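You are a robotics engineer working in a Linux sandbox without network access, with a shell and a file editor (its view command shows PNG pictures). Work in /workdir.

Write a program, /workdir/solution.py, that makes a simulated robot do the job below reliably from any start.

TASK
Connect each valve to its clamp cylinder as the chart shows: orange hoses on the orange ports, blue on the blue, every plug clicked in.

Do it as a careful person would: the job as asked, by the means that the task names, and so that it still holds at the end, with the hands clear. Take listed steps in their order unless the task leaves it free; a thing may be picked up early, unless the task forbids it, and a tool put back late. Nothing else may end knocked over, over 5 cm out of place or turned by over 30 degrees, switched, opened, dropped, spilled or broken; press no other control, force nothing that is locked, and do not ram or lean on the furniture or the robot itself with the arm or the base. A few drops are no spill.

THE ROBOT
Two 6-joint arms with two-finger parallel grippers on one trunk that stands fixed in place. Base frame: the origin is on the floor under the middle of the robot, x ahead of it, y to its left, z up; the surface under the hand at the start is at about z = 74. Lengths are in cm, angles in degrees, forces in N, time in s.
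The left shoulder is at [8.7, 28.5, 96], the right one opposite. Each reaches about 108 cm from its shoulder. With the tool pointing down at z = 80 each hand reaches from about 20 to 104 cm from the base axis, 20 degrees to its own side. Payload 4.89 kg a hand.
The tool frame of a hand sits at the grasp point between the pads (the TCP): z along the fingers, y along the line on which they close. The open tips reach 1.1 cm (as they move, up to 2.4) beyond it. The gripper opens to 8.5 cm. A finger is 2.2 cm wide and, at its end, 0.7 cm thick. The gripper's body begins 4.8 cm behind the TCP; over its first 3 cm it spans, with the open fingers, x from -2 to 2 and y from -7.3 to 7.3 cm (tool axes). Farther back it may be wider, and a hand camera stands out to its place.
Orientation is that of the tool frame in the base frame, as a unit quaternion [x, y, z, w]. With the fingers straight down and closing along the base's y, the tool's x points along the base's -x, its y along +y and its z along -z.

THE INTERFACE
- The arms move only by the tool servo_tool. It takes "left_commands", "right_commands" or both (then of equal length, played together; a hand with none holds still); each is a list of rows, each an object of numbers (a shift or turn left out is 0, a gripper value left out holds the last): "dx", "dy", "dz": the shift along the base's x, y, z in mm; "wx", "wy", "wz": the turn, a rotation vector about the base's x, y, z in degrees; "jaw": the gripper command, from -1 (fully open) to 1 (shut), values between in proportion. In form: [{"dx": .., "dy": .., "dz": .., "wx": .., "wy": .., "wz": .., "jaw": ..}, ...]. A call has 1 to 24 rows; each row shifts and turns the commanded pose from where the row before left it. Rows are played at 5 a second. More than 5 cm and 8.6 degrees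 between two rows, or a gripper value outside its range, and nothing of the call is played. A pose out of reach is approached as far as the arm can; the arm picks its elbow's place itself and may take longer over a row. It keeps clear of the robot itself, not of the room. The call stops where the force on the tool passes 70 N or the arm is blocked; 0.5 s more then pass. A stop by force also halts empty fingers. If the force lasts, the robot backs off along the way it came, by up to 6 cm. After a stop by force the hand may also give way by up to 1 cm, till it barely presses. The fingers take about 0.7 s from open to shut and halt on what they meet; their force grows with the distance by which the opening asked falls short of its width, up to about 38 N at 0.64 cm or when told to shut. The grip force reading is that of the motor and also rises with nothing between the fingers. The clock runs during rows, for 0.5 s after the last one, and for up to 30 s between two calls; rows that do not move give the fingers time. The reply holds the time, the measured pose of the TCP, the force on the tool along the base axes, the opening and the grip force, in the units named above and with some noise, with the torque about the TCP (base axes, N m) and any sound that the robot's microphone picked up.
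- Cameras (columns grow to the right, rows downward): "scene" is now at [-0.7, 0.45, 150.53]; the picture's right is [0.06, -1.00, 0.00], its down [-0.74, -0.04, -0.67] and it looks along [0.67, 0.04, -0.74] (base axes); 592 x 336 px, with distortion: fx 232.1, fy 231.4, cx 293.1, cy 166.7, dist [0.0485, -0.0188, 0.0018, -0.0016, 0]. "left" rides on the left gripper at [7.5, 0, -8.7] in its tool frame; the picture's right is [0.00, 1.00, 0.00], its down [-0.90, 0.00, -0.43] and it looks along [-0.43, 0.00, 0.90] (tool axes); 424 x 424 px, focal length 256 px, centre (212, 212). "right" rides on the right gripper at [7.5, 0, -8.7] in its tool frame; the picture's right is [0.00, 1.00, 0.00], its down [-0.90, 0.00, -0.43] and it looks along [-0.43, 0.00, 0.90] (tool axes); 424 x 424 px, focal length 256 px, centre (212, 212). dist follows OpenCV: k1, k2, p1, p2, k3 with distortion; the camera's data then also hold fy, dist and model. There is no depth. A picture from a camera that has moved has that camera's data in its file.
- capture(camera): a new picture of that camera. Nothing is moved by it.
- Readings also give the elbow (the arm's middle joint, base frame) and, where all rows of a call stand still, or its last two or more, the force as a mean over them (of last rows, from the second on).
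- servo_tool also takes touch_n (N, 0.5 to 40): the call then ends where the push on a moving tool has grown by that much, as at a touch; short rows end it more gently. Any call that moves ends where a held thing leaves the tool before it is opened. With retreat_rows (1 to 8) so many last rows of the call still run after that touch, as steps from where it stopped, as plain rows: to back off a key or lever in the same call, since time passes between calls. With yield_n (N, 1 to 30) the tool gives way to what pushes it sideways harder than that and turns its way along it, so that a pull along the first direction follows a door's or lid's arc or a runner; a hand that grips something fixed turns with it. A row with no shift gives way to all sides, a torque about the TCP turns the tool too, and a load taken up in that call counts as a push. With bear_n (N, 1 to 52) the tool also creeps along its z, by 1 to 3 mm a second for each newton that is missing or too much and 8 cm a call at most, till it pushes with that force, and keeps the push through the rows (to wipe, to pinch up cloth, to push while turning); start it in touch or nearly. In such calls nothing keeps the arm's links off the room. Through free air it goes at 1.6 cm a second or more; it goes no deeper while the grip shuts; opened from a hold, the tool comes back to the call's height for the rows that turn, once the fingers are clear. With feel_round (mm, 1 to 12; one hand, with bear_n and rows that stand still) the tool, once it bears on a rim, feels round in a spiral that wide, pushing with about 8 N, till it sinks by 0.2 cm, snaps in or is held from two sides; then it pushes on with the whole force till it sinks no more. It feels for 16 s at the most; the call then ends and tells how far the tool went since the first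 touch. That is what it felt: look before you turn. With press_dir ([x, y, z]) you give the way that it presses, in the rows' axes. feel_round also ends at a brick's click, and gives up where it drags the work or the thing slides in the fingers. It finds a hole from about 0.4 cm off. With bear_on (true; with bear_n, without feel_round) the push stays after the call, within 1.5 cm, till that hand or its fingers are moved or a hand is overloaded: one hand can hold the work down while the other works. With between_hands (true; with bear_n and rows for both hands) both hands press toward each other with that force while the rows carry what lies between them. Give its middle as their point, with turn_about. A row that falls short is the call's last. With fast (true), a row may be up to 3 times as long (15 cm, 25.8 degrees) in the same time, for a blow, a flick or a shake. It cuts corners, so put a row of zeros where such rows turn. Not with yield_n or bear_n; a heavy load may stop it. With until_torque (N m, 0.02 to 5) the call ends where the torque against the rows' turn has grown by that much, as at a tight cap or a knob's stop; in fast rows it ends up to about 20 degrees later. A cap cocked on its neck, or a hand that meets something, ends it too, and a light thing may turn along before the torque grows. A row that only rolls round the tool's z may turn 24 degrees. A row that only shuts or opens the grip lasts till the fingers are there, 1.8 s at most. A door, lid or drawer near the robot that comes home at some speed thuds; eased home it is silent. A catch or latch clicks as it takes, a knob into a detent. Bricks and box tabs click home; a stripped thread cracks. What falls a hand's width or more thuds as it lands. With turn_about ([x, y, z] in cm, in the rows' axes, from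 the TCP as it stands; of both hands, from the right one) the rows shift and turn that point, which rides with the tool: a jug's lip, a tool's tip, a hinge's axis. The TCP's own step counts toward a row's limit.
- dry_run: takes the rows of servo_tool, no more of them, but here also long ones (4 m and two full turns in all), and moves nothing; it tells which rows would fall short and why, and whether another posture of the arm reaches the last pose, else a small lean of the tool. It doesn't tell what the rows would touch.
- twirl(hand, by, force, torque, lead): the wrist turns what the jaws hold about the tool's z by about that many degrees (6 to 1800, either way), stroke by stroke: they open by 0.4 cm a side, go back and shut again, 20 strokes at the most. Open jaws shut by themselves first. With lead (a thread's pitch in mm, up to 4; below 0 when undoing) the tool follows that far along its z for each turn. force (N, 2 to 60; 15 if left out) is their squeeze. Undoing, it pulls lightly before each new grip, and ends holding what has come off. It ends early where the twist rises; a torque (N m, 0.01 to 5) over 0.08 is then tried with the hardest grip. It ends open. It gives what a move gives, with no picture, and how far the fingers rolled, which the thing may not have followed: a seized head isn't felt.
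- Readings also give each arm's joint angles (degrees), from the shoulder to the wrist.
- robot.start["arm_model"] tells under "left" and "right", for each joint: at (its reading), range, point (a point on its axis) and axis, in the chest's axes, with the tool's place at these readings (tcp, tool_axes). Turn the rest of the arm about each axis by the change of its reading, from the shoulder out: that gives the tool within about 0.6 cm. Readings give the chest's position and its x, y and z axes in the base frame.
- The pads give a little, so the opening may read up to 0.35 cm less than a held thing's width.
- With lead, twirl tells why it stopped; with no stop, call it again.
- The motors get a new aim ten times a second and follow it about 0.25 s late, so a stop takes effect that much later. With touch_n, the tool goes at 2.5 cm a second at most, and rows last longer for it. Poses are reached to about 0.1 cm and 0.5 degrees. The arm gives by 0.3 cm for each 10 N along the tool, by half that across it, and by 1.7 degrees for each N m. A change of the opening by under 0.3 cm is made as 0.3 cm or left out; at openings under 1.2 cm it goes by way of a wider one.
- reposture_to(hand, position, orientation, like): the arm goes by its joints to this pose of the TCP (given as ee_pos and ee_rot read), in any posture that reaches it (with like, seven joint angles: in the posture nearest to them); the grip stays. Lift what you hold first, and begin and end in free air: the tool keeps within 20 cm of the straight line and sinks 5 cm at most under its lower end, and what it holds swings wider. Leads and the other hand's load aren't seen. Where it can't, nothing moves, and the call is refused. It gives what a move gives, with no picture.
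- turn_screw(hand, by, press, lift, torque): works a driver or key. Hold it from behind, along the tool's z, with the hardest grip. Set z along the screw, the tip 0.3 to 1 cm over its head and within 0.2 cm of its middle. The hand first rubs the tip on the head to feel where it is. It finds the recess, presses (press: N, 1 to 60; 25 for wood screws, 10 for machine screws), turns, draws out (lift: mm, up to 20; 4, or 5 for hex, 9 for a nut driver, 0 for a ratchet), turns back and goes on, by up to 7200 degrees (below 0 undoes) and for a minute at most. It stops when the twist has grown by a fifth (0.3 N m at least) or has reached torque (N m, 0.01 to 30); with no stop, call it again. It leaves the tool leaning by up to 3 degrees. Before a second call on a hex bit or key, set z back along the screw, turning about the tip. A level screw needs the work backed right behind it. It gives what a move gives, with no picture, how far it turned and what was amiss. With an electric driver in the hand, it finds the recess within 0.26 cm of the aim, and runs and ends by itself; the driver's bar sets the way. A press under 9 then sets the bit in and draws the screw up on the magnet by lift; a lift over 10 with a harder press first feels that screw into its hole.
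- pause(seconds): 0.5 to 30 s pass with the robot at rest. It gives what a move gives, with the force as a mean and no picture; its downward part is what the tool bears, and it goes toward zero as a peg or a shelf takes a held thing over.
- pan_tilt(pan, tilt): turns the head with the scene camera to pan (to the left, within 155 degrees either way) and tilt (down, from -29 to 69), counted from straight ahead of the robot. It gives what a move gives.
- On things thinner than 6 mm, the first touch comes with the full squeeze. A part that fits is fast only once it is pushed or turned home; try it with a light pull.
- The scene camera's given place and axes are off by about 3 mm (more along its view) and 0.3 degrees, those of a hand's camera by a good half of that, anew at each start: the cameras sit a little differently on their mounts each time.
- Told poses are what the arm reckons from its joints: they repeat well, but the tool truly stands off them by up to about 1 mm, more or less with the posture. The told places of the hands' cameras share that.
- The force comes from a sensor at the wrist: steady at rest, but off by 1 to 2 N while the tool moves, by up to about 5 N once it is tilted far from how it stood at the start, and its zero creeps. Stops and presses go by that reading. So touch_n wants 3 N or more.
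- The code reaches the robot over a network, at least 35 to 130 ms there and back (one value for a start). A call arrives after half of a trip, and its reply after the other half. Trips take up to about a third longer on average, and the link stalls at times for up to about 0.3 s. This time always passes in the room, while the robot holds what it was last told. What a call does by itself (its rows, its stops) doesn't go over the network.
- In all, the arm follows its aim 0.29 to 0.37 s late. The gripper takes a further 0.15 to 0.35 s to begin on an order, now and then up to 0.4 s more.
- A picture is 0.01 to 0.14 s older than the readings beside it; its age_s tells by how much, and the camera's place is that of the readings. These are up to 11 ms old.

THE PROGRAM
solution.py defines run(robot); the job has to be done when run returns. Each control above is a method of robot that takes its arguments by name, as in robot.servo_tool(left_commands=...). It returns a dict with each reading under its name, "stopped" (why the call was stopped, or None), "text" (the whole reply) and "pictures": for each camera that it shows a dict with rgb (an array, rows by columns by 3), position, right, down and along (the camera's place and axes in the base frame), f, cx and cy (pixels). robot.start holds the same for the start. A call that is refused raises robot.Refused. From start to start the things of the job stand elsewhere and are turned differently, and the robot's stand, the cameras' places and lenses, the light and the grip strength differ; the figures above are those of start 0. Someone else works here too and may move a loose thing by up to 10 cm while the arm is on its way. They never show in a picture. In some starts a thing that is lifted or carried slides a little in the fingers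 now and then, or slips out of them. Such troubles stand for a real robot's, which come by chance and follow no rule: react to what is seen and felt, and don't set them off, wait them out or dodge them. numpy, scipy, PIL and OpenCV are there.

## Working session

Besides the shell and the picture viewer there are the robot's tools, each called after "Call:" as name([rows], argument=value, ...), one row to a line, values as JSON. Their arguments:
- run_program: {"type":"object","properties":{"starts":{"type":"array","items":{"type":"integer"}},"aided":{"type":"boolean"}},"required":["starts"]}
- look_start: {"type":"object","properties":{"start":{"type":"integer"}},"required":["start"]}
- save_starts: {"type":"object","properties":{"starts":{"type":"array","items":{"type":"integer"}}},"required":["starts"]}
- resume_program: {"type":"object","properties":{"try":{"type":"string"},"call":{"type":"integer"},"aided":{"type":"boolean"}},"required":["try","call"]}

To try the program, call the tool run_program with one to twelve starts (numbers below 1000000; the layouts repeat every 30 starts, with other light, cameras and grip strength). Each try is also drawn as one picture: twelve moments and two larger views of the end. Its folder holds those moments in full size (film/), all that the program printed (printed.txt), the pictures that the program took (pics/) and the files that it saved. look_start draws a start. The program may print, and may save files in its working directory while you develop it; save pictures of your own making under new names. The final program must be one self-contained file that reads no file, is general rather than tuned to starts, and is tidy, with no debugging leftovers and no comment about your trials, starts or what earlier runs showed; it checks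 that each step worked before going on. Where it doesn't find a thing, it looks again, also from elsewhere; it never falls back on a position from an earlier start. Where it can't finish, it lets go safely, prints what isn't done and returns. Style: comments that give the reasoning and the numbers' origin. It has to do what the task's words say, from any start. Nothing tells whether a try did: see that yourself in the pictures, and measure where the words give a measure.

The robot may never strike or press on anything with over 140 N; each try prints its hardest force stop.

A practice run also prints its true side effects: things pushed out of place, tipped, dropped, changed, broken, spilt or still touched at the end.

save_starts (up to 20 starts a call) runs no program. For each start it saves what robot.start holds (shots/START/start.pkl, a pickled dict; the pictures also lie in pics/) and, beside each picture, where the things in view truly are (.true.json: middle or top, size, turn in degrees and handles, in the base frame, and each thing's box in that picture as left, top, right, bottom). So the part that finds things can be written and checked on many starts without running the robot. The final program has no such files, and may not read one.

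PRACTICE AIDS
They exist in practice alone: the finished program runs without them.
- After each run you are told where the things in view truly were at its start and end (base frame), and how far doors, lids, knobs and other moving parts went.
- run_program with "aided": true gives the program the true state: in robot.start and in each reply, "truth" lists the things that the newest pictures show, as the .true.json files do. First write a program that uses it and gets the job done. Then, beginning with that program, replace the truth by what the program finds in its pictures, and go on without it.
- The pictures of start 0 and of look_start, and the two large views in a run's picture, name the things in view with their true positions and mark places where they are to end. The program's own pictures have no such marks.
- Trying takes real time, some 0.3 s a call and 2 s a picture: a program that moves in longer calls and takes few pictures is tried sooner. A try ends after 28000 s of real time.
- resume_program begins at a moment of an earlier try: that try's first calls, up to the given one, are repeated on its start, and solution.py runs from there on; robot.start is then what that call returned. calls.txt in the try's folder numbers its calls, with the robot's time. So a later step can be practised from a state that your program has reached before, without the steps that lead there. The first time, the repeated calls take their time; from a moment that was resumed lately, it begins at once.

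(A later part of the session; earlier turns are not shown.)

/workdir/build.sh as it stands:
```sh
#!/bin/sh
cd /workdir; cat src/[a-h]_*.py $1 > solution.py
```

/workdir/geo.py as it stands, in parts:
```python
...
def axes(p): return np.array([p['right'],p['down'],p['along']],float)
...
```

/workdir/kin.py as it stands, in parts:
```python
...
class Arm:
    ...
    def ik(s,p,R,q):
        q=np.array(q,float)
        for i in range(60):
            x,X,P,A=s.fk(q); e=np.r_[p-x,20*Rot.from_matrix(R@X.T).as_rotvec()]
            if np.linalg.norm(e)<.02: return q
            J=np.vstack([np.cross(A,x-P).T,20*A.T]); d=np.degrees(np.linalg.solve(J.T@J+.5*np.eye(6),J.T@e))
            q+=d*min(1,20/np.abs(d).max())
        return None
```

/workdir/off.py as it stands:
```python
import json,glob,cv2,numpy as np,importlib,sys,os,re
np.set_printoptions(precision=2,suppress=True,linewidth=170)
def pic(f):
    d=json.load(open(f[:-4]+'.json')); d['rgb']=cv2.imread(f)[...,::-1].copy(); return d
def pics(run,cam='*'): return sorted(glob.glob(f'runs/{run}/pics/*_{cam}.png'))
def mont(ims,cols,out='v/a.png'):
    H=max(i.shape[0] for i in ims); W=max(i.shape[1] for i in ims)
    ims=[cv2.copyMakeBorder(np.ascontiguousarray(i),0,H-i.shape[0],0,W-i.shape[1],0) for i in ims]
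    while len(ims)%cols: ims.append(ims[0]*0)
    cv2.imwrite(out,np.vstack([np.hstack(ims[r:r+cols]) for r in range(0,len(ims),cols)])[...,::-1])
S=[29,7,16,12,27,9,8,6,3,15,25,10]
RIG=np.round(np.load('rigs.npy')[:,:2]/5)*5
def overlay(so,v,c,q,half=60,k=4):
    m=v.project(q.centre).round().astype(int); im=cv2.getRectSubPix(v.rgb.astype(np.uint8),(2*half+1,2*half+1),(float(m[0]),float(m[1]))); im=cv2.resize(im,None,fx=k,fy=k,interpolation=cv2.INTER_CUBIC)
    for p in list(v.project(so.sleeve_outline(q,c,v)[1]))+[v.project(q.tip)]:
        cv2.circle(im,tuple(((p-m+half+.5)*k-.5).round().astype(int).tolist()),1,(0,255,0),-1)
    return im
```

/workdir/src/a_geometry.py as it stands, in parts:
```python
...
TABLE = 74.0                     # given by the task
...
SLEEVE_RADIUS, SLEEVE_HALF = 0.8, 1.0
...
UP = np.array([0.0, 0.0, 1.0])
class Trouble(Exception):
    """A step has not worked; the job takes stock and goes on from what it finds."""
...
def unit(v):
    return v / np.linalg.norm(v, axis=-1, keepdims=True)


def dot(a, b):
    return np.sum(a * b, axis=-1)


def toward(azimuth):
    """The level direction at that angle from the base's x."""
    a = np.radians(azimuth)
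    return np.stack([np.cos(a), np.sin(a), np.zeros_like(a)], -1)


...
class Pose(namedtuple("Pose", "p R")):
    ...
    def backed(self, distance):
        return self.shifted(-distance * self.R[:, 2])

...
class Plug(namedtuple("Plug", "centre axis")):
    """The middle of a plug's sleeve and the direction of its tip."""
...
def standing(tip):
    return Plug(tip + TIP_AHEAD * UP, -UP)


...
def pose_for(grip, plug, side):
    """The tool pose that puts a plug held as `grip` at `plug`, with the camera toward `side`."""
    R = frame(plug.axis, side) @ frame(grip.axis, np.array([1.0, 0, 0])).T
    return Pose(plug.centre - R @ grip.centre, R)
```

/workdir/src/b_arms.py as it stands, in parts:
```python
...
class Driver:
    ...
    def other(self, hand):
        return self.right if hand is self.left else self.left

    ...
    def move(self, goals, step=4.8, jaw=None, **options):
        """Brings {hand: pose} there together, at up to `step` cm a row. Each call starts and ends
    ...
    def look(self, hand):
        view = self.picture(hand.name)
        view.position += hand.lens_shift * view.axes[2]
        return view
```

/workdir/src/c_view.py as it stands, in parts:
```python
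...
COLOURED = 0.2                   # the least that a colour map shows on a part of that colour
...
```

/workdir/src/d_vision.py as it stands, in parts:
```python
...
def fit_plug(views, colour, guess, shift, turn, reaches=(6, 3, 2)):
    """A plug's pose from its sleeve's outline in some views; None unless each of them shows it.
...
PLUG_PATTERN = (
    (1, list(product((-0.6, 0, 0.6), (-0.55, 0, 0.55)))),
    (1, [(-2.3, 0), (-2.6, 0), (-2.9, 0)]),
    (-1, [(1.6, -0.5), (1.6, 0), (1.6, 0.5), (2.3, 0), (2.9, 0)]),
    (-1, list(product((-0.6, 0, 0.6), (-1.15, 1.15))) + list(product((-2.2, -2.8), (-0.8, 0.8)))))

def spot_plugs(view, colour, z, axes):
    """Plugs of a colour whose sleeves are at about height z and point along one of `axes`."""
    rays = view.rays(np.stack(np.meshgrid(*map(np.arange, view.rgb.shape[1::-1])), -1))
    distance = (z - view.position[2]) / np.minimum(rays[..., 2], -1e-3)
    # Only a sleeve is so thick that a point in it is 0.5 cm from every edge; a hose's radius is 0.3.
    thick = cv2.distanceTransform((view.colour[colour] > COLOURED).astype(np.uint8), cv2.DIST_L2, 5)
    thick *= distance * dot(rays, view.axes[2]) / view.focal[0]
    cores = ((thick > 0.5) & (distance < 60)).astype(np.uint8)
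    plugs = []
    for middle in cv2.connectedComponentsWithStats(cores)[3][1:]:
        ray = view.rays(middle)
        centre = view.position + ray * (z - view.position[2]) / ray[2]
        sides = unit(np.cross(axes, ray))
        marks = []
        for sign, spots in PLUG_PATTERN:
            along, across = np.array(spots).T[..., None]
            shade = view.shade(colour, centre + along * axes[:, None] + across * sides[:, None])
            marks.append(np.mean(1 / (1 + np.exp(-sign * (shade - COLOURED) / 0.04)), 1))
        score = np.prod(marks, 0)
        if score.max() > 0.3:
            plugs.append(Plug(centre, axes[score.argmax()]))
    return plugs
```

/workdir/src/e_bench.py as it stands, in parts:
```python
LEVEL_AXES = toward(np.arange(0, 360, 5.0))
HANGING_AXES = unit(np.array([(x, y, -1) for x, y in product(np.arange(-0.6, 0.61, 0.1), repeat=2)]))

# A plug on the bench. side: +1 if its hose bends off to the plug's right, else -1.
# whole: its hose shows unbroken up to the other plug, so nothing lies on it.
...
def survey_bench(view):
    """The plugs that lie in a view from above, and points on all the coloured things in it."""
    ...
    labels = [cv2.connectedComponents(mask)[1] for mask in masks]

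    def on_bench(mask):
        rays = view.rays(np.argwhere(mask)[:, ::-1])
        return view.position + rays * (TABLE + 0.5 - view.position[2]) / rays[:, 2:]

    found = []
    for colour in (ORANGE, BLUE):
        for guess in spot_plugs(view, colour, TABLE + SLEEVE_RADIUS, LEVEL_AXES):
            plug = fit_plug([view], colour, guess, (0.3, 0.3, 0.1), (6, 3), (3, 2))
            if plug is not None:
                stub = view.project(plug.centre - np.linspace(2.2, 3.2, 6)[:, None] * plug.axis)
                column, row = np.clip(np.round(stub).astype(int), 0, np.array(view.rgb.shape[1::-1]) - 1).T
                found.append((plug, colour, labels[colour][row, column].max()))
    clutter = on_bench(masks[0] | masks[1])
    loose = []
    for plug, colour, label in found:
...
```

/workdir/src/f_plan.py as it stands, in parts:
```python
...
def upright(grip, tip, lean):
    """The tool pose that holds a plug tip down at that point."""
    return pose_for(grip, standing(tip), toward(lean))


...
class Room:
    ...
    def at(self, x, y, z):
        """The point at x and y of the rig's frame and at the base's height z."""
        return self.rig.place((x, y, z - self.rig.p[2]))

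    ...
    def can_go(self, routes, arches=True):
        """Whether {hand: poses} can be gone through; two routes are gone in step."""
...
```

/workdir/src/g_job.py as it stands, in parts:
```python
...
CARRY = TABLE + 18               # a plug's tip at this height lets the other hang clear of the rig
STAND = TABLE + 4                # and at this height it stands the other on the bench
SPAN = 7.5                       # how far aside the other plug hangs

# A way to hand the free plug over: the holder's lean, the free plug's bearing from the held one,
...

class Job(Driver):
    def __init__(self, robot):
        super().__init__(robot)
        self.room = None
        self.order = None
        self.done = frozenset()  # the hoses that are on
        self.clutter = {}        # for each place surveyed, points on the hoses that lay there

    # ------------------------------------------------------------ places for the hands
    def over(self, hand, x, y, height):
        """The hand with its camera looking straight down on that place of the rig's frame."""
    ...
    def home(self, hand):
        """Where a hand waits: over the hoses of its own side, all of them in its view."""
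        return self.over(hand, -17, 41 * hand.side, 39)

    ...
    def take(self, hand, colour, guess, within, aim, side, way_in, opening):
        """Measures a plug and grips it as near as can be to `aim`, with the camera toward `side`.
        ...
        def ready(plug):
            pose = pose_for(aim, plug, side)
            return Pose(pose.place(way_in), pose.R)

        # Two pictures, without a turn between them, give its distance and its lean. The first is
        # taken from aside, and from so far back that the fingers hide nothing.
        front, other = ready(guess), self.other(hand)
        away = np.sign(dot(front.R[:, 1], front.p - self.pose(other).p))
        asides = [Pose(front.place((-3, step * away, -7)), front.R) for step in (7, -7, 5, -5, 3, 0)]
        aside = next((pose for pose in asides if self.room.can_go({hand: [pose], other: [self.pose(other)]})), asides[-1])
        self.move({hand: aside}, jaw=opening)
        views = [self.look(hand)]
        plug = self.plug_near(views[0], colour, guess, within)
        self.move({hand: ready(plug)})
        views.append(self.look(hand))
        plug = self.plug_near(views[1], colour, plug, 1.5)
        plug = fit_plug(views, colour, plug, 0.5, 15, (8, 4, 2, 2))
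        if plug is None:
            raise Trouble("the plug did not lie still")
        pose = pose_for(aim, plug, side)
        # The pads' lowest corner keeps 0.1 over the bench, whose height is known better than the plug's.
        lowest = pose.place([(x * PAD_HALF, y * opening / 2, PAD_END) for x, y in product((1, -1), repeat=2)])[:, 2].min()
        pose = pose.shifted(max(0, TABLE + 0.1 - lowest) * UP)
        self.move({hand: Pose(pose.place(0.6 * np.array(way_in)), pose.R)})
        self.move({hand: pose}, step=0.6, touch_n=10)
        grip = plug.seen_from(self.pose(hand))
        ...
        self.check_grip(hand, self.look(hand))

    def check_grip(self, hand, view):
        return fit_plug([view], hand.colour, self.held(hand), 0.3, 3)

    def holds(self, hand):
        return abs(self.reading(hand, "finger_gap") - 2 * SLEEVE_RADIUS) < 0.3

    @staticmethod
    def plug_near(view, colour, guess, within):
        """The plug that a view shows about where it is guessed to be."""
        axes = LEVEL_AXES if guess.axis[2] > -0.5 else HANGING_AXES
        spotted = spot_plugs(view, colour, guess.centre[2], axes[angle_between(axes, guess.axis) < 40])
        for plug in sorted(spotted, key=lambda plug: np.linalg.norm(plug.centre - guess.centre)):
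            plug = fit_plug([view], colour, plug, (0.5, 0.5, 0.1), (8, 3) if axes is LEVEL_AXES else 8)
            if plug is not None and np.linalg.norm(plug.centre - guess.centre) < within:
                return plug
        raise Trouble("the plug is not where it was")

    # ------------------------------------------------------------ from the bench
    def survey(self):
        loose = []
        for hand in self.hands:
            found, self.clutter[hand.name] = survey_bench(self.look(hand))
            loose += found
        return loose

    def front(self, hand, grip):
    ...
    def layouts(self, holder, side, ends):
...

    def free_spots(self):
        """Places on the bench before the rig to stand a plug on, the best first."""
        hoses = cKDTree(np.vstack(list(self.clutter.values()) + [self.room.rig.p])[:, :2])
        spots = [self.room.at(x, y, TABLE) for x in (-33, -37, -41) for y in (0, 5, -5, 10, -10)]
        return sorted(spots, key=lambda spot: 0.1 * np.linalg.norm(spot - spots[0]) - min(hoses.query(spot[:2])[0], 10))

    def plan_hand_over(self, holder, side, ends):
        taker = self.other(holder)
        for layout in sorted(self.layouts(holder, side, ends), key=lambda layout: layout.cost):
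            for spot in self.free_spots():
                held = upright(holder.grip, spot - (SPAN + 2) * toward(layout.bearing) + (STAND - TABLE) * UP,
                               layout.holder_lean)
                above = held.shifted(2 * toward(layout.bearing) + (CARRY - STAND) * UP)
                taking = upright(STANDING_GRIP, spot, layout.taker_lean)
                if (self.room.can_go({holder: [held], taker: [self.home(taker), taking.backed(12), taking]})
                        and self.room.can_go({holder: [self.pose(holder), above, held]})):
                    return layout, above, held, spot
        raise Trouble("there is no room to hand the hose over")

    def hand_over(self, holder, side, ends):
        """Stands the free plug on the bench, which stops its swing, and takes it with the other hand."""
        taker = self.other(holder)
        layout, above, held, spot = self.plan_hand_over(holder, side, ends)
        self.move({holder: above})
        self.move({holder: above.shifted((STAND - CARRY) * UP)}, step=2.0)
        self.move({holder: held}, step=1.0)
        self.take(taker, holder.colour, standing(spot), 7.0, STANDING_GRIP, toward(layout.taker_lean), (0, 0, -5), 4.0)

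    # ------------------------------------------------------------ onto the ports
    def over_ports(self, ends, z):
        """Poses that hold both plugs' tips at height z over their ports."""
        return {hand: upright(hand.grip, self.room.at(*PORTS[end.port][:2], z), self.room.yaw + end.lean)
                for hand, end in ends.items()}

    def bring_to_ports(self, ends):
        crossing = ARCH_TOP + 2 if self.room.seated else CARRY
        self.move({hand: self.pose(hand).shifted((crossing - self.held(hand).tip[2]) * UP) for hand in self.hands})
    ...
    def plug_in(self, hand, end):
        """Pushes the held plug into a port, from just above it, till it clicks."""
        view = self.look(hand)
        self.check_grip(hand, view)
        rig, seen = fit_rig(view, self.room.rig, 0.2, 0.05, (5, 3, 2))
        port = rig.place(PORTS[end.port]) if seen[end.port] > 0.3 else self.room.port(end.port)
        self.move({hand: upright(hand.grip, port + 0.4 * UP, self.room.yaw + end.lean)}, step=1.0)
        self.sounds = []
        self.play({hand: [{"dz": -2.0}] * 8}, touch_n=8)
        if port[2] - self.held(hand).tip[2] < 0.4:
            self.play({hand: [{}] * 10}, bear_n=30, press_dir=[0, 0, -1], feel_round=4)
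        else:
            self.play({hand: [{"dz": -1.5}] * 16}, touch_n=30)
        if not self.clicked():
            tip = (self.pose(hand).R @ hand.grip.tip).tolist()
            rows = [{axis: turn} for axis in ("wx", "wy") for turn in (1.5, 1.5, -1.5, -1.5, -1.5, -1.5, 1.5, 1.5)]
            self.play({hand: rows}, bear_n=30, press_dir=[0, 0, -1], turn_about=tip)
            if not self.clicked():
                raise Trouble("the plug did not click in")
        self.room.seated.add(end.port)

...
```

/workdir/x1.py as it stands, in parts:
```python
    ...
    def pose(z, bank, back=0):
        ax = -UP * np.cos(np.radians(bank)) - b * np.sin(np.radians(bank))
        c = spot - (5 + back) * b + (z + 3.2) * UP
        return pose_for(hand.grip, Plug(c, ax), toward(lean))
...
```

Call:
run_program(starts=[0,7,12,3,9], aided=true)

```text
start 0: the program ran to its end; ended at 85 s after 54 calls; force stops 0; side effects: orange hose a is still touched; picture: runs/016_start0/film.png
truly, at the start (base frame, cm): orange air hose middle [49.6, -29.5, 74.4]; orange hose plug middle [48.0, -18.4, 74.8], turned -4.0 degrees; orange hose plug middle [52.6, -18.7, 74.8], turned -4.0 degrees; blue air hose middle [52.2, 34.0, 74.4]; blue hose plug middle [44.2, 26.2, 74.8], turned 146.0 degrees; blue hose plug middle [48.0, 23.6, 74.8], turned 146.0 degrees; orange air hose middle [64.0, 37.4, 74.6]; orange hose plug middle [58.2, 27.7, 74.8], turned 160.0 degrees; orange hose plug middle [62.2, 26.4, 74.8], turned 159.0 degrees; blue air hose middle [60.8, -27.7, 74.4]; blue hose plug middle [57.6, -17.0, 74.8], turned 5.0 degrees; blue hose plug middle [62.1, -16.6, 74.8], turned 5.0 degrees; orange air hose middle [74.0, -28.1, 74.4]; orange hose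 plug middle [66.4, -19.7, 74.8], turned 30.0 degrees; orange hose plug middle [71.1, -17.2, 74.8], turned 27.0 degrees; blue air hose middle [66.7, 37.9, 74.5]
truly, at the end (base frame, cm): orange air hose middle [49.6, -29.5, 74.4]; blue air hose middle [52.2, 34.0, 74.4]; blue hose plug middle [44.2, 26.2, 74.8], turned 146.0 degrees; blue hose plug middle [48.0, 23.6, 74.8], turned 146.0 degrees; orange air hose middle [64.0, 37.4, 74.6]; orange hose plug middle [58.2, 27.7, 74.8], turned 160.0 degrees; orange hose plug middle [62.2, 26.4, 74.8], turned 159.0 degrees; orange air hose middle [43.5, 5.2, 87.6]; orange hose plug middle [48.8, 4.8, 77.4], turned 180.0 degrees; orange hose plug middle [36.7, 5.2, 76.4], turned -180.0 degrees; blue air hose middle [66.7, 37.9, 74.5]; blue hose plug middle [65.1, 26.7, 74.9], turned -177.0 degrees; blue hose plug middle [71.1, 27.3, 74.8], turned -170.0 degrees; orange air hose middle [86.0, 37.2, 74.4]; orange hose plug middle [85.4, 26.0, 74.8], turned -171.0 degrees; orange hose plug middle [89.9, 26.7, 74.8], turned -171.0 degrees
The chart shows V1 to C3, V2 to C1, V3 to C4, V4 to C2
done [] t=84 troubles: []

start 7: the program ran to its end; ended at 85 s after 55 calls; force stops 0; side effects: blue hose b is still touched; picture: runs/016_start7/film.png
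truly, at the start (base frame, cm): orange air hose middle [61.8, -34.3, 74.4]; orange hose plug middle [61.8, -23.1, 74.8], turned -12.0 degrees; orange hose plug middle [66.3, -24.0, 74.8], turned -12.0 degrees; blue air hose middle [49.0, 21.8, 74.4]; blue hose plug middle [51.9, 10.9, 74.8], turned -154.0 degrees; blue hose plug middle [56.0, 12.9, 74.8], turned -154.0 degrees; orange air hose middle [68.5, 30.1, 74.4]; orange hose plug middle [61.5, 21.3, 74.8], turned 153.0 degrees; orange hose plug middle [65.6, 19.3, 74.8], turned 153.0 degrees; blue air hose middle [76.6, -36.7, 74.4]; blue hose plug middle [72.0, -26.4, 74.8], turned 12.0 degrees; blue hose plug middle [76.5, -25.4, 74.8], turned 12.0 degrees; orange air hose middle [85.9, -38.5, 74.4]; orange hose plug middle [81.0, -28.4, 74.8], turned 15.0 degrees; orange hose plug middle [84.6, -27.5, 74.8], turned 19.0 degrees; blue air hose middle [81.5, 30.6, 74.4]
truly, at the end (base frame, cm): orange air hose middle [61.8, -34.3, 74.4]; orange hose plug middle [61.8, -23.1, 74.8], turned -12.0 degrees; orange hose plug middle [66.3, -24.0, 74.8], turned -12.0 degrees; blue air hose middle [49.0, 21.8, 74.4]; blue hose plug middle [51.9, 10.9, 74.8], turned -154.0 degrees; blue hose plug middle [56.0, 12.9, 74.8], turned -154.0 degrees; orange air hose middle [68.5, 30.1, 74.4]; orange hose plug middle [61.5, 21.3, 74.8], turned 153.0 degrees; orange hose plug middle [65.6, 19.3, 74.8], turned 153.0 degrees; blue air hose middle [76.6, -36.7, 74.4]; blue hose plug middle [72.0, -26.4, 74.8], turned 12.0 degrees; blue hose plug middle [76.5, -25.4, 74.8], turned 12.0 degrees; orange air hose middle [85.7, -38.6, 74.4]; orange hose plug middle [81.0, -28.4, 74.8], turned 14.0 degrees; orange hose plug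 middle [84.6, -27.6, 74.8], turned 17.0 degrees; blue air hose middle [81.5, 30.6, 74.4]
The chart shows V1 to C3, V2 to C1, V3 to C4, V4 to C2
done [] t=85 troubles: []

start 12: the program ran to its end; ended at 84 s after 54 calls; force stops 0; side effects: orange hose a is still touched; picture: runs/016_start12/film.png
truly, at the start (base frame, cm): orange air hose middle [51.9, -42.1, 74.4]; orange hose plug middle [46.8, -32.0, 74.8], turned 15.0 degrees; orange hose plug middle [51.2, -30.8, 74.8], turned 15.0 degrees; blue air hose middle [38.1, 16.1, 74.4]; blue hose plug middle [36.2, 5.0, 74.8], turned -178.0 degrees; blue hose plug middle [40.8, 5.2, 74.8], turned -178.0 degrees; orange air hose middle [64.1, 19.2, 74.9]; orange hose plug middle [56.1, 11.7, 74.8], turned 144.0 degrees; orange hose plug middle [58.0, 9.9, 74.8], turned 136.0 degrees; blue air hose middle [59.8, -47.5, 74.8]; blue hose plug middle [57.0, -37.2, 75.0], turned -157.0 degrees; blue hose plug middle [59.7, -36.7, 74.8], turned 173.0 degrees; orange air hose middle [69.5, -44.0, 74.4]; orange hose plug middle [70.4, -32.7, 74.8], turned -16.0 degrees; orange hose plug middle [74.4, -34.0, 74.8], turned -13.0 degrees; blue air hose middle [67.0, 22.5, 74.4]
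truly, at the end (base frame, cm): orange air hose middle [43.4, -10.2, 87.6]; orange hose plug middle [48.9, -10.2, 77.5], turned 179.0 degrees; orange hose plug middle [36.4, -10.2, 76.4], turned -180.0 degrees; blue air hose middle [38.1, 16.1, 74.4]; blue hose plug middle [36.2, 5.0, 74.8], turned -178.0 degrees; blue hose plug middle [40.8, 5.2, 74.8], turned -178.0 degrees; orange air hose middle [64.1, 19.2, 74.9]; orange hose plug middle [56.1, 11.7, 74.8], turned 144.0 degrees; orange hose plug middle [58.0, 9.9, 74.8], turned 136.0 degrees; blue hose plug middle [59.9, -36.7, 74.9], turned 173.0 degrees; orange air hose middle [69.5, -44.0, 74.4]; orange hose plug middle [70.4, -32.7, 74.8], turned -16.0 degrees; orange hose plug middle [74.4, -34.0, 74.8], turned -13.0 degrees; blue air hose middle [67.0, 22.5, 74.4]; blue hose plug middle [68.4, 11.4, 74.8], turned -162.0 degrees; blue hose plug middle [71.1, 12.3, 74.8], turned -170.0 degrees
The chart shows V1 to C3, V2 to C1, V3 to C4, V4 to C2
done [] t=84 troubles: []

start 3: the program ran to its end; ended at 89 s after 54 calls; force stops 0; side effects: orange hose a is still touched; picture: runs/016_start3/film.png
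truly, at the start (base frame, cm): orange air hose middle [50.4, -38.2, 74.4]; orange hose plug middle [46.5, -27.6, 74.8], turned 9.0 degrees; orange hose plug middle [51.0, -26.9, 74.8], turned 9.0 degrees; blue air hose middle [41.0, 21.2, 74.4]; blue hose plug middle [41.1, 10.0, 74.8], turned -168.0 degrees; blue hose plug middle [45.6, 11.0, 74.8], turned -168.0 degrees; orange air hose middle [56.5, 26.8, 74.7]; orange hose plug middle [55.1, 16.2, 75.0], turned -15.0 degrees; orange hose plug middle [58.2, 16.1, 74.8], turned 16.0 degrees; blue air hose middle [60.2, -42.7, 74.4]; blue hose plug middle [59.1, -31.5, 74.8], turned -6.0 degrees; blue hose plug middle [63.7, -32.0, 74.8], turned -6.0 degrees; orange air hose middle [70.9, -39.0, 74.4]; orange hose plug middle [67.6, -28.2, 74.8], turned 5.0 degrees; orange hose plug middle [72.2, -27.8, 74.8], turned 5.0 degrees; blue air hose middle [68.5, 25.8, 74.4]
truly, at the end (base frame, cm): orange air hose middle [50.4, -38.2, 74.4]; orange hose plug middle [46.5, -27.6, 74.8], turned 9.0 degrees; blue air hose middle [41.0, 21.2, 74.4]; blue hose plug middle [41.1, 10.0, 74.8], turned -168.0 degrees; blue hose plug middle [45.6, 11.0, 74.8], turned -168.0 degrees; orange air hose middle [56.5, 26.8, 74.7]; orange hose plug middle [55.1, 16.2, 75.0], turned -15.0 degrees; orange hose plug middle [58.2, 16.1, 74.8], turned 16.0 degrees; blue hose plug middle [59.1, -31.5, 74.8], turned -6.0 degrees; blue hose plug middle [63.7, -32.0, 74.8], turned -6.0 degrees; orange air hose middle [45.7, -4.6, 87.7]; orange hose plug middle [48.9, -5.2, 77.4], turned 179.0 degrees; orange hose plug middle [45.7, -6.7, 76.5], turned -177.0 degrees; blue air hose middle [68.5, 25.8, 74.4]; blue hose plug middle [66.7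, 15.0, 74.8], turned -177.0 degrees; blue hose plug middle [70.4, 14.6, 74.8], turned 179.0 degrees
The chart shows V1 to C3, V2 to C1, V3 to C4, V4 to C2
done [] t=89 troubles: []

start 9: the program ran to its end; ended at 85 s after 54 calls; force stops 0; side effects: orange hose b is still touched; picture: runs/016_start9/film.png
truly, at the start (base frame, cm): orange air hose middle [40.8, -14.1, 74.4]; orange hose plug middle [45.3, -3.8, 74.8], turned -35.0 degrees; orange hose plug middle [49.0, -6.5, 74.8], turned -35.0 degrees; blue air hose middle [57.8, 45.0, 74.4]; blue hose plug middle [50.7, 36.3, 74.8], turned 152.0 degrees; blue hose plug middle [54.7, 34.2, 74.8], turned 152.0 degrees; orange air hose middle [68.2, 43.0, 74.4]; orange hose plug middle [63.3, 32.8, 74.8], turned 166.0 degrees; orange hose plug middle [67.8, 31.7, 74.8], turned 166.0 degrees; blue air hose middle [58.9, -24.3, 74.4]; blue hose plug middle [57.3, -13.2, 74.8], turned -3.0 degrees; blue hose plug middle [61.9, -13.4, 74.8], turned -3.0 degrees; orange air hose middle [61.0, -26.4, 74.8]; orange hose plug middle [64.1, -15.8, 75.0], turned 171.0 degrees; orange hose plug middle [66.5, -17.5, 74.8], turned 140.0 degrees; blue air hose middle [76.4, 49.1, 74.4]
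truly, at the end (base frame, cm): orange air hose middle [40.8, -14.1, 74.4]; orange hose plug middle [45.3, -3.8, 74.8], turned -35.0 degrees; orange hose plug middle [49.0, -6.5, 74.8], turned -35.0 degrees; blue air hose middle [57.8, 45.0, 74.4]; blue hose plug middle [50.7, 36.3, 74.8], turned 152.0 degrees; blue hose plug middle [54.7, 34.2, 74.8], turned 152.0 degrees; orange air hose middle [40.8, 8.1, 87.6]; orange hose plug middle [47.1, 8.4, 76.4], turned -4.0 degrees; orange hose plug middle [35.7, 10.0, 77.5], turned 2.0 degrees; blue air hose middle [58.9, -24.3, 74.4]; blue hose plug middle [57.3, -13.2, 74.8], turned -3.0 degrees; blue hose plug middle [61.9, -13.4, 74.8], turned -3.0 degrees; orange air hose middle [61.0, -26.4, 74.8]; orange hose plug middle [64.1, -15.8, 75.0], turned 171.0 degrees; orange hose plug middle [66.5, -17.5, 74.8], turned 140.0 degrees; blue air hose middle [76.4, 49.1, 74.4]
The chart shows V1 to C3, V2 to C1, V3 to C4, V4 to C2
done [] t=85 troubles: []
```

```bash
cd /workdir; for s in 0 7 12 3 9; do echo $s; ./lg 016_start$s | tail -12; done; python - <<'E'
from off import *
ims=[]
for s in (0,7,3,9):
    P=pics(f'016_start{s}')[-12:]
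    ims+=[pic(P[k])['rgb'][::-1,::-1][150:,70:350] for k in (0,4,6,7,8,9,11)]
mont(ims,7)
E
```

```text
0
  57.2 up18 [(array([ 0.04,  0.02, -0.04]), 1), (array([ 7.44, -0.38, -9.24]), 9)]
  58.3 up18 [(array([ 0.04,  0.02, -0.04]), 1), (array([ 7.44, -0.38, -9.24]), 9)]
  62.9 bank20 [(array([ 0.  ,  0.06, -0.02]), 20), (array([  9.7 ,  -0.24, -13.42]), 10)]
  66.3 bank40 [(array([-0.09,  0.06, -0.03]), 40)]
  70.6 up18 [(array([-0.01,  0.09, -0.13]), 1), (array([ 7.39, -0.21, -9.23]), 9)]
  73.0 bank30 [(array([-0.04,  0.11, -0.15]), 30), (array([ 11.06,  -0.29, -15.55]), 8)]
  75.5 b30 z10 [(array([-0.07,  0.02, -0.05]), 30), (array([ 10.13,  -0.28, -10.05]), 13)]
  77.1 b30 z6 [(array([-0.05,  0.01, -0.14]), 30), (array([10.05, -0.29, -6.14]), 10)]
  78.7 b30 z3 [(array([-0.05,  0.05, -0.12]), 30), (array([ 9.65, -0.25, -3.02]), 6)]
  81.1 b0 z3 [(array([ 0.03,  0.08, -0.12]), 1), (array([ 8.93, -0.32, -3.02]), 4)]
  82.3 b0 z1 [(array([-0.04,  0.1 , -0.12]), 1), (array([ 8.66, -0.4 , -0.92]), 12)]
  84.5 b0 z1 back4 [(array([ 0.  ,  0.09, -0.15]), 1), (array([12.1 , -0.31, -1.15]), 25)]
7
  58.8 up18 []
  59.9 up18 []
  64.4 bank20 []
  67.6 bank40 []
  71.8 up18 []
  74.1 bank30 []
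  76.4 b30 z10 []
  78.1 b30 z6 []
  79.4 b30 z3 []
  81.7 b0 z3 []
  82.8 b0 z1 []
  84.9 b0 z1 back4 []
12
  56.7 up18 [(array([-0.01,  0.07, -0.05]), 2), (array([ 7.39,  0.07, -9.15]), 10)]
  57.8 up18 [(array([-0.01,  0.07, -0.05]), 2), (array([ 7.39,  0.07, -9.15]), 10)]
  62.4 bank20 [(array([-0.05,  0.13,  0.03]), 20), (array([  9.55,   0.13, -13.27]), 11)]
  65.7 bank40 [(array([0.01, 0.13, 0.01]), 40)]
  70.2 up18 [(array([0.03, 0.12, 0.  ]), 2), (array([ 7.43, -0.08, -9.2 ]), 10)]
  72.5 bank30 [(array([-0.02,  0.06, -0.03]), 29), (array([ 10.68,   0.26, -15.53]), 10)]
  75.0 b30 z10 [(array([-0.  ,  0.07, -0.05]), 29), (array([ 10.4 ,   0.07, -10.05]), 12)]
  76.5 b30 z6 [(array([ 0.  ,  0.11, -0.07]), 30), (array([10.3 ,  0.11, -6.07]), 10)]
  77.9 b30 z3 [(array([-0.08,  0.06, -0.06]), 30), (array([10.22, -0.04, -3.06]), 4)]
  80.2 b0 z3 [(array([-0.02,  0.11,  0.  ]), 2), (array([ 9.28,  0.01, -3.1 ]), 8)]
  81.3 b0 z1 [(array([-0.04,  0.1 , -0.05]), 2), (array([ 8.96, -0.  , -0.95]), 13)]
  83.5 b0 z1 back4 [(array([ 0.02,  0.06, -0.01]), 2), (array([12.52,  0.06, -1.11]), 25)]
3
  60.2 up18 [(array([-0.02,  0.06, -0.12]), 1), (array([ 7.38, -1.14, -9.32]), 9)]
  61.5 up18 [(array([-0.02,  0.06, -0.12]), 1), (array([ 7.38, -1.14, -9.32]), 9)]
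  66.3 bank20 [(array([-0.02,  0.15, -0.03]), 20), (array([  9.58,  -0.85, -13.43]), 11)]
  69.9 bank40 [(array([-0.1 ,  0.07, -0.  ]), 40)]
  74.6 up18 [(array([ 0.04,  0.1 , -0.09]), 1), (array([ 7.44, -1.1 , -9.29]), 9)]
  77.1 bank30 [(array([ 0.  ,  0.08, -0.03]), 30), (array([ 11.2 ,  -0.62, -15.63]), 8)]
  79.9 b30 z10 [(array([-0.06,  0.15, -0.09]), 30), (array([ 10.14,  -0.55, -10.09]), 13)]
  81.6 b30 z6 [(array([ 0.02,  0.12, -0.08]), 29), (array([ 9.92, -0.58, -6.08]), 11)]
  83.1 b30 z3 [(array([ 0.03,  0.15, -0.06]), 30), (array([ 9.73, -0.55, -3.06]), 7)]
  85.6 b0 z3 [(array([-0.03,  0.1 , -0.12]), 0), (array([ 4.37,  0.9 , -3.02]), 14)]
  86.9 b0 z1 [(array([ 0.04,  0.09, -0.06]), 1), (array([ 0.94,  1.59, -1.86]), 57)]
  89.0 b0 z1 back4 [(array([ 0.01,  0.07, -0.11]), 1), (array([ 3.21,  1.57, -1.01]), 15)]
9
  57.8 up18 [(array([ 7.25, -2.48, -9.19]), 9), (array([-0.05,  0.02,  0.01]), 4)]
  59.0 up18 [(array([ 7.25, -2.48, -9.19]), 9), (array([-0.05,  0.02,  0.01]), 4)]
  63.7 bank20 [(array([  9.46,  -1.71, -13.33]), 11), (array([-0.04, -0.01, -0.03]), 20)]
  67.0 bank40 [(array([ 0.03, -0.01,  0.  ]), 40)]
  71.3 up18 [(array([ 7.1 , -2.68, -9.32]), 9), (array([ 0.  ,  0.02, -0.02]), 5)]
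  73.7 bank30 [(array([ 10.74,  -1.59, -15.56]), 10), (array([0.04, 0.01, 0.04]), 30)]
  76.1 b30 z10 [(array([ 10.39,  -1.53, -10.13]), 12), (array([-0.01,  0.07, -0.03]), 30)]
  77.9 b30 z6 [(array([10.25, -1.51, -6.14]), 10), (array([ 0.05, -0.01, -0.04]), 30)]
  79.4 b30 z3 [(array([ 9.99, -1.55, -3.02]), 4), (array([-0.01,  0.05, -0.02]), 30)]
  81.8 b0 z3 [(array([ 8.01, -1.48, -3.02]), 4), (array([ 0.01,  0.02, -0.02]), 5)]
  83.1 b0 z1 [(array([ 7.96, -1.55, -1.04]), 4), (array([-0.04,  0.05, -0.04]), 4)]
  85.0 b0 z1 back4 [(array([11.36, -1.55, -1.1 ]), 22), (array([-0.04,  0.05,  0.  ]), 4)]
```

View /workdir/v/a.png

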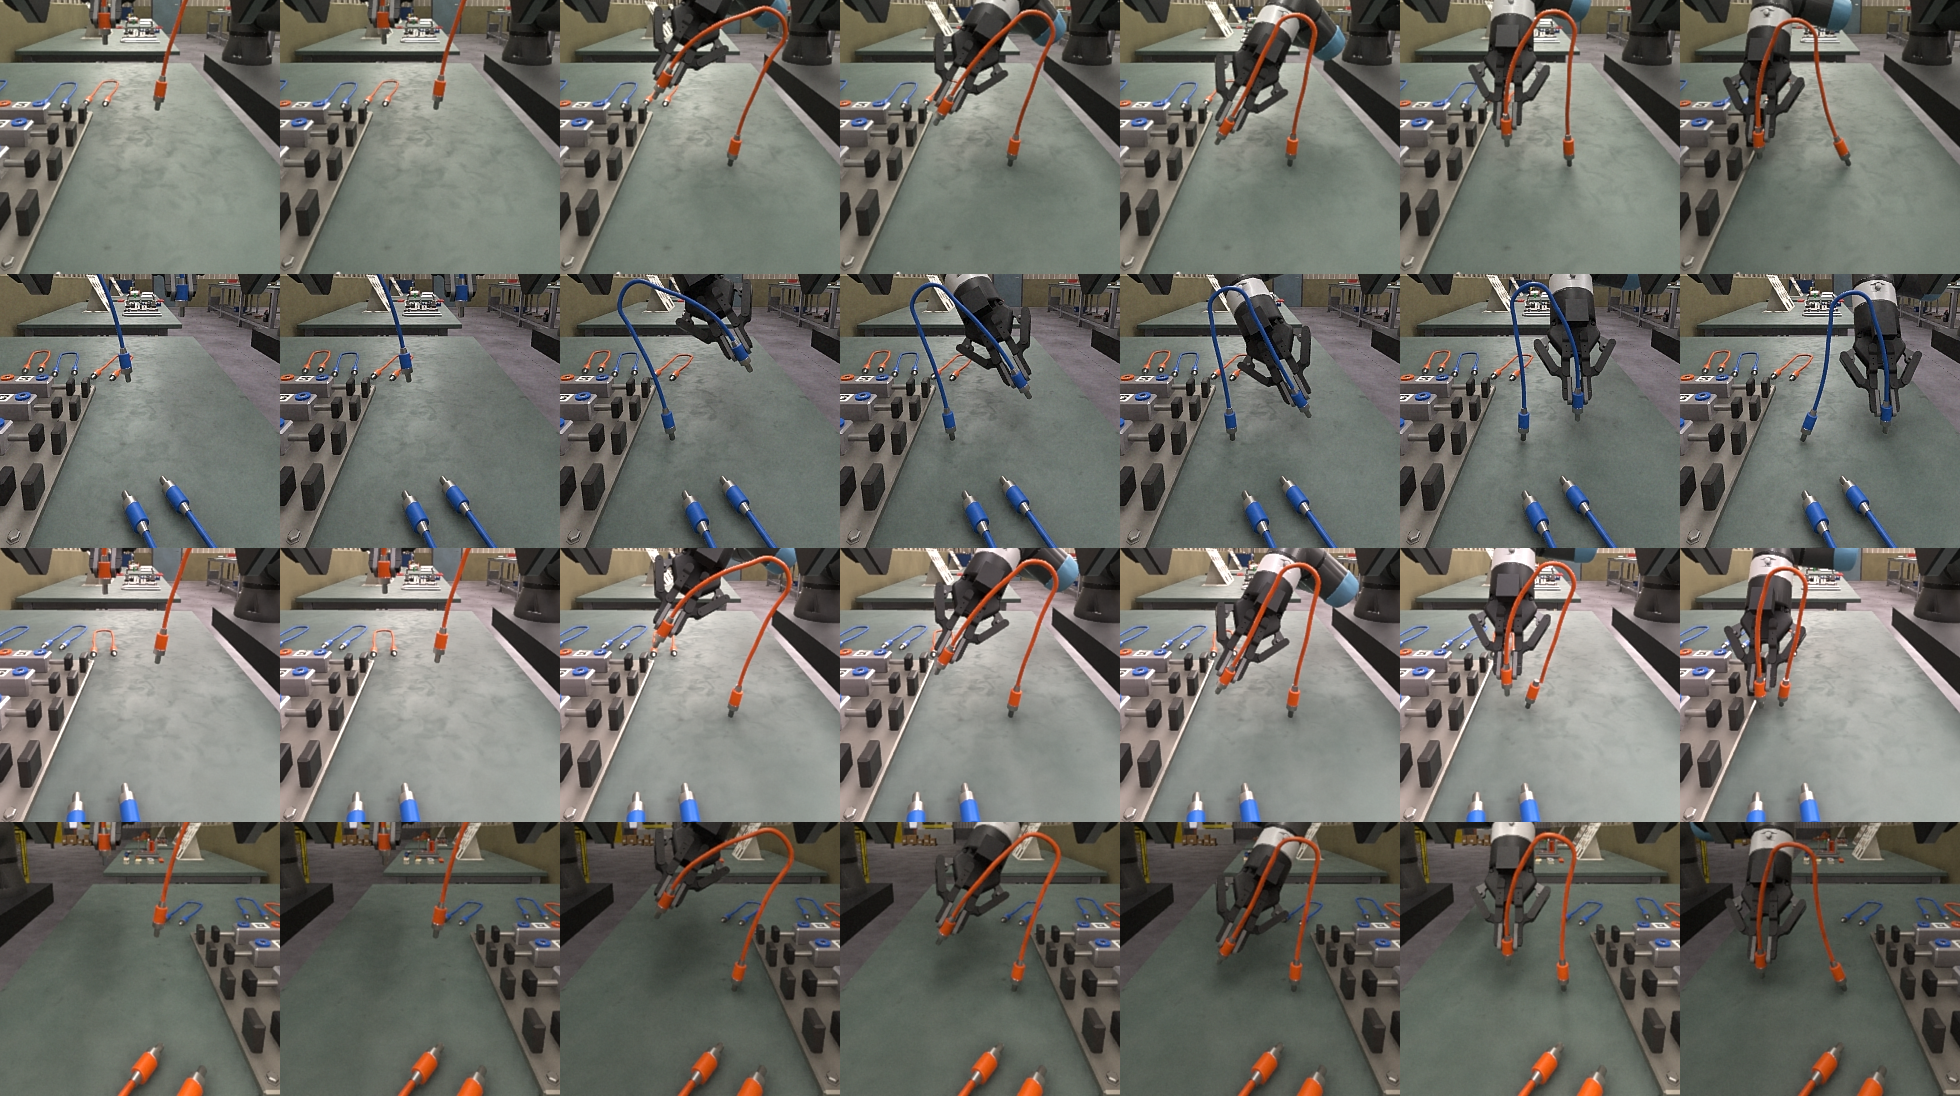

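```bash
cd /workdir; for s in 0 7 12 3 9; do echo $s; ./lg 016_start$s 200| grep -m4 'take\|grip\|up18'; done; python - <<'E'
from off import *
ims=[]
for s in (9,12):
    P=pics(f'016_start{s}')
    ims+=[pic(f)['rgb'] for f in P[8:12]]
mont(ims,4)
E
```

```text
0
  27.2 take (right,0,Plug[ 66.63 -20.36  74.8 ][-0.5   0.86  0.  ],2.00,Plug[-0.57  0.    1.89][0.59 0.   0.81],[0. 0. 1.],[ 3.24  0.   -2.34],3.20)
  36.4   grip right Plug[-0.62  0.    1.97][ 0.59 -0.    0.81] gap 1.60 seen [-0.43 -0.04  0.19] [ 1.28 -0.77] true(out,y,along)=[ 0.05 -0.01  0.09]
  56.1 up18 [(array([ 0.04,  0.03, -0.14]), 1), (array([ 7.44, -0.37, -9.24]), 9)]
  57.2 up18 [(array([ 0.04,  0.02, -0.04]), 1), (array([ 7.44, -0.38, -9.24]), 9)]
7
  26.5 take (right,1,Plug[101.01 -26.42  74.77][0.43 0.9  0.  ],2.00,Plug[-0.57  0.    1.89][0.59 0.   0.81],[0. 0. 1.],[ 3.24  0.   -2.35],3.20)
  36.4   grip right Plug[-0.68  0.    1.97][0.58 0.   0.81] gap 1.60 seen [-0.46  0.09  0.21] [0.97 0.12] true(out,y,along)=[  0.6  -14.34  -8.7 ]
  57.7 up18 []
  58.8 up18 []
12
  26.7 take (right,0,Plug[ 46.88 -32.81  74.78][-0.27  0.96  0.  ],2.00,Plug[-0.57  0.    1.89][0.59 0.   0.81],[0. 0. 1.],[ 3.25  0.   -2.34],3.20)
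  35.8   grip right Plug[-0.62  0.    1.99][ 0.59 -0.    0.8 ] gap 1.60 seen [-0.42  0.06  0.18] [ 0.5  -0.79] true(out,y,along)=[ 0.08 -0.01  0.01]
  55.5 up18 [(array([-0.01,  0.08, -0.05]), 2), (array([ 7.39,  0.08, -9.15]), 10)]
  56.7 up18 [(array([-0.01,  0.07, -0.05]), 2), (array([ 7.39,  0.07, -9.15]), 10)]
3
  28.0 take (right,0,Plug[ 67.62 -29.02  74.79][-0.09  1.    0.01],2.00,Plug[-0.57  0.    1.89][0.59 0.   0.81],[0. 0. 1.],[ 3.25  0.   -2.33],3.20)
  38.3   grip right Plug[-0.61 -0.    1.98][ 0.59 -0.    0.81] gap 1.59 seen [-0.57 -0.07  0.27] [ 1.88 -1.63] true(out,y,along)=[0.08 0.02 0.09]
  59.0 up18 [(array([-0.03,  0.07, -0.12]), 1), (array([ 7.37, -1.13, -9.32]), 9)]
  60.2 up18 [(array([-0.02,  0.06, -0.12]), 1), (array([ 7.38, -1.14, -9.32]), 9)]
9
  27.5 take (left,0,Plug[67.9  32.41 74.78][-0.24 -0.97  0.  ],2.00,Plug[-0.57  0.    1.89][0.59 0.   0.81],[0. 0. 1.],[ 3.25  0.   -2.34],3.20)
  36.9   grip left Plug[-0.48 -0.    1.89][0.59 0.   0.81] gap 1.60 seen [-0.38  0.08  0.18] [1.38 0.87] true(out,y,along)=[-0.01  0.03 -0.08]
  56.7 up18 [(array([ 7.25, -2.47, -9.19]), 9), (array([-0.05,  0.03,  0.01]), 4)]
  57.8 up18 [(array([ 7.25, -2.48, -9.19]), 9), (array([-0.05,  0.02,  0.01]), 4)]
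```

View /workdir/v/a.png

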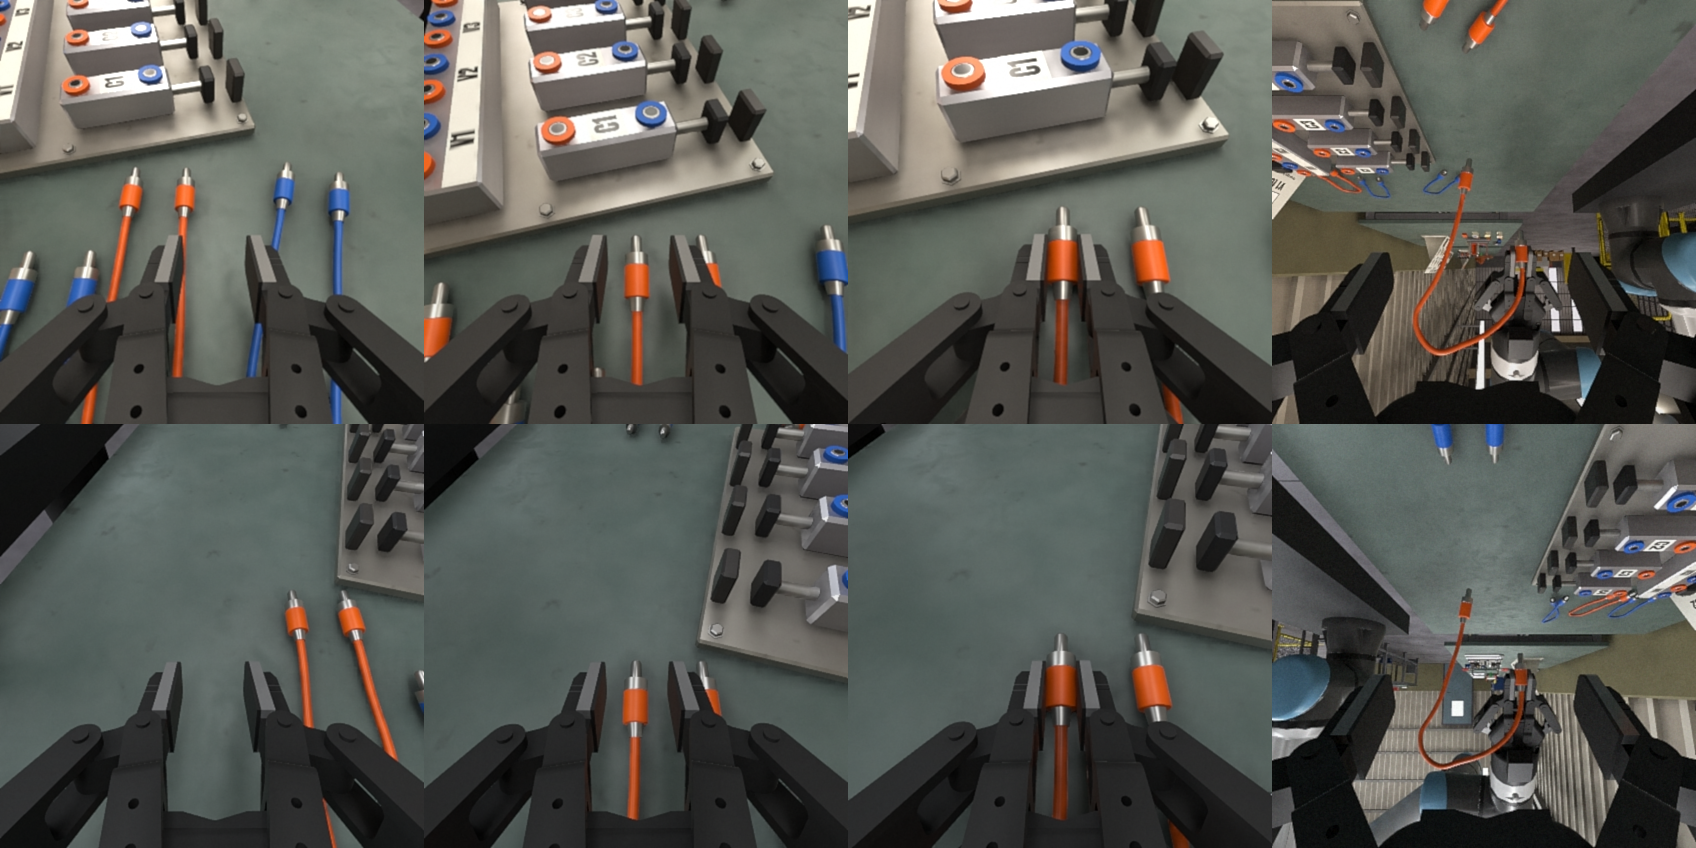

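```bash
cd /workdir; python - <<'E'
s=open('src/d_vision.py').read()
a=s.index("def spot_plugs")
s=s[:a]+'''def spot_plugs(view, colour, point, normal, axes):
    """Plugs of a colour whose sleeves lie about in that plane and point along one of `axes`."""
    def reach(rays):
        return dot(point - view.position, normal) / np.minimum(dot(rays, normal), -1e-3)

    rays = view.rays(np.stack(np.meshgrid(*map(np.arange, view.rgb.shape[1::-1])), -1))
    # Only a sleeve is so thick that a point in it is 0.5 cm from every edge; a hose's radius is 0.3.
    thick = cv2.distanceTransform((view.colour[colour] > COLOURED).astype(np.uint8), cv2.DIST_L2, 5)
    thick *= reach(rays) * dot(rays, view.axes[2]) / view.focal[0]
    cores = ((thick > 0.5) & (reach(rays) < 60)).astype(np.uint8)
    plugs = []
    for middle in cv2.connectedComponentsWithStats(cores)[3][1:]:
        ray = view.rays(middle)
        centre = view.position + ray * reach(ray)
        sides = unit(np.cross(axes, ray))
        marks = []
        for sign, spots in PLUG_PATTERN:
            along, across = np.array(spots).T[..., None]
            shade = view.shade(colour, centre + along * axes[:, None] + across * sides[:, None])
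            marks.append(np.mean(1 / (1 + np.exp(-sign * (shade - COLOURED) / 0.04)), 1))
        score = np.prod(marks, 0)
        if score.max() > 0.3:
            plugs.append(Plug(centre, axes[score.argmax()]))
    return plugs


def plug_near(view, colour, guess, within):
    """The plug that a view shows about where it is guessed to lie or hang; or None."""
    if guess.axis[2] > -0.7:
        normal, shift, turn = UP, (0.5, 0.5, 0.1), (8, 3)
    else:
        normal, shift, turn = unit(view.position - guess.centre), 0.7, 8
    turns = Rotation.from_rotvec(np.arange(-40, 41, 4)[:, None] * normal, degrees=True)
    spotted = spot_plugs(view, colour, guess.centre, normal, turns.apply(guess.axis))
    for plug in sorted(spotted, key=lambda plug: np.linalg.norm(plug.centre - guess.centre)):
        plug = fit_plug([view], colour, plug, shift, turn)
        if plug is not None and np.linalg.norm(plug.centre - guess.centre) < within:
            return plug
    return None


'''
open('src/d_vision.py','w').write(s)
s=open('src/e_bench.py').read()
s=s.replace('''LEVEL_AXES = toward(np.arange(0, 360, 5.0))
HANGING_AXES = unit(np.array([(x, y, -1) for x, y in product(np.arange(-0.6, 0.61, 0.1), repeat=2)]))

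''','').replace("spot_plugs(view, colour, TABLE + SLEEVE_RADIUS, LEVEL_AXES)","spot_plugs(view, colour, (TABLE + SLEEVE_RADIUS) * UP, UP, toward(np.arange(0, 360, 5.0)))")
open('src/e_bench.py','w').write(s)

s=open('src/g_job.py').read()
s=s.replace('''STAND = TABLE + 4                # and at this height it stands the other on the bench
SPAN = 7.5                       # how far aside the other plug hangs
''','')
s=s.replace('''

class Job(Driver):''','''

def hanging(held, bearing):
    """Where the free plug comes to rest when the held one points down. The hose keeps the plane
    of its bend, and the plug's weight draws it down to 7.5 aside and 9.2 lower, leaning by 9 degrees."""
    return Plug(held.centre + 7.5 * toward(bearing) - 9.2 * UP, unit(-UP - 0.16 * toward(bearing)))


class Job(Driver):''')
a=s.index("    @staticmethod\n    def plug_near"); b=s.index("    # ------------------------------------------------------------ from the bench")
s=s[:a]+s[b:]
s=s.replace('''        plug = self.plug_near(views[0], colour, guess, within)
        self.move({hand: ready(plug)})
        views.append(self.look(hand))
        plug = self.plug_near(views[1], colour, plug, 1.5)
        plug = fit_plug(views, colour, plug, 0.5, 15, (8, 4, 2, 2))
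''','''        plug = plug_near(views[0], colour, guess, within)
        if plug is None:
            raise Trouble("the plug is not where it should be")
        self.move({hand: ready(plug)})
        views.append(self.look(hand))
        plug = plug_near(views[1], colour, plug, 2.0)
        plug = plug and fit_plug(views, colour, plug, 0.7, 15, (8, 4, 2, 2))
''')
s=s.replace("        return fit_plug([view], hand.colour, self.held(hand), 0.3, 3)","        return None")
a=s.index("    def free_spots"); b=s.index("    # ------------------------------------------------------------ onto the ports")
s=s[:a]+'''    def plan_hand_over(self, holder, side, ends):
        taker = self.other(holder)
        for layout in sorted(self.layouts(holder, side, ends), key=lambda layout: layout.cost):
            for x, y in product((-33, -29, -37), (0, 6, -6)):
                tip = self.room.at(x, y, CARRY) - 4 * toward(layout.bearing)
                held, free = upright(holder.grip, tip, layout.holder_lean), hanging(standing(tip), layout.bearing)
                taking = pose_for(HANGING_GRIP, free, toward(layout.taker_lean))
                if (self.room.can_go({holder: [held], taker: [self.home(taker), taking.backed(12), taking]})
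                        and self.room.can_go({holder: [self.pose(holder), held]})):
                    return layout, held, free
        raise Trouble("there is no room to hand the hose over")

    def hand_over(self, holder, side, ends):
        """Takes the free plug with the other hand."""
        layout, held, free = self.plan_hand_over(holder, side, ends)
        self.move({holder: held})
        self.take(self.other(holder), holder.colour, free, 6.0, HANGING_GRIP, toward(layout.taker_lean), (0, 0, -5), 4.0)

'''+s[b:]
s=s.replace('''[{"dz": -1.5}] * 16''','''[{"dz": -1.5}] * 24''')
s=s.replace("            found, self.clutter[hand.name] = survey_bench(self.look(hand))","            found, _ = survey_bench(self.look(hand))").replace("        self.clutter = {}        # for each place surveyed, points on the hoses that lay there\n","")
open('src/g_job.py','w').write(s)
E
sed -i 's/STANDING_GRIP/HANGING_GRIP/' src/*.py; ./build.sh src/y_debug.py
```

```text
(no output)
```

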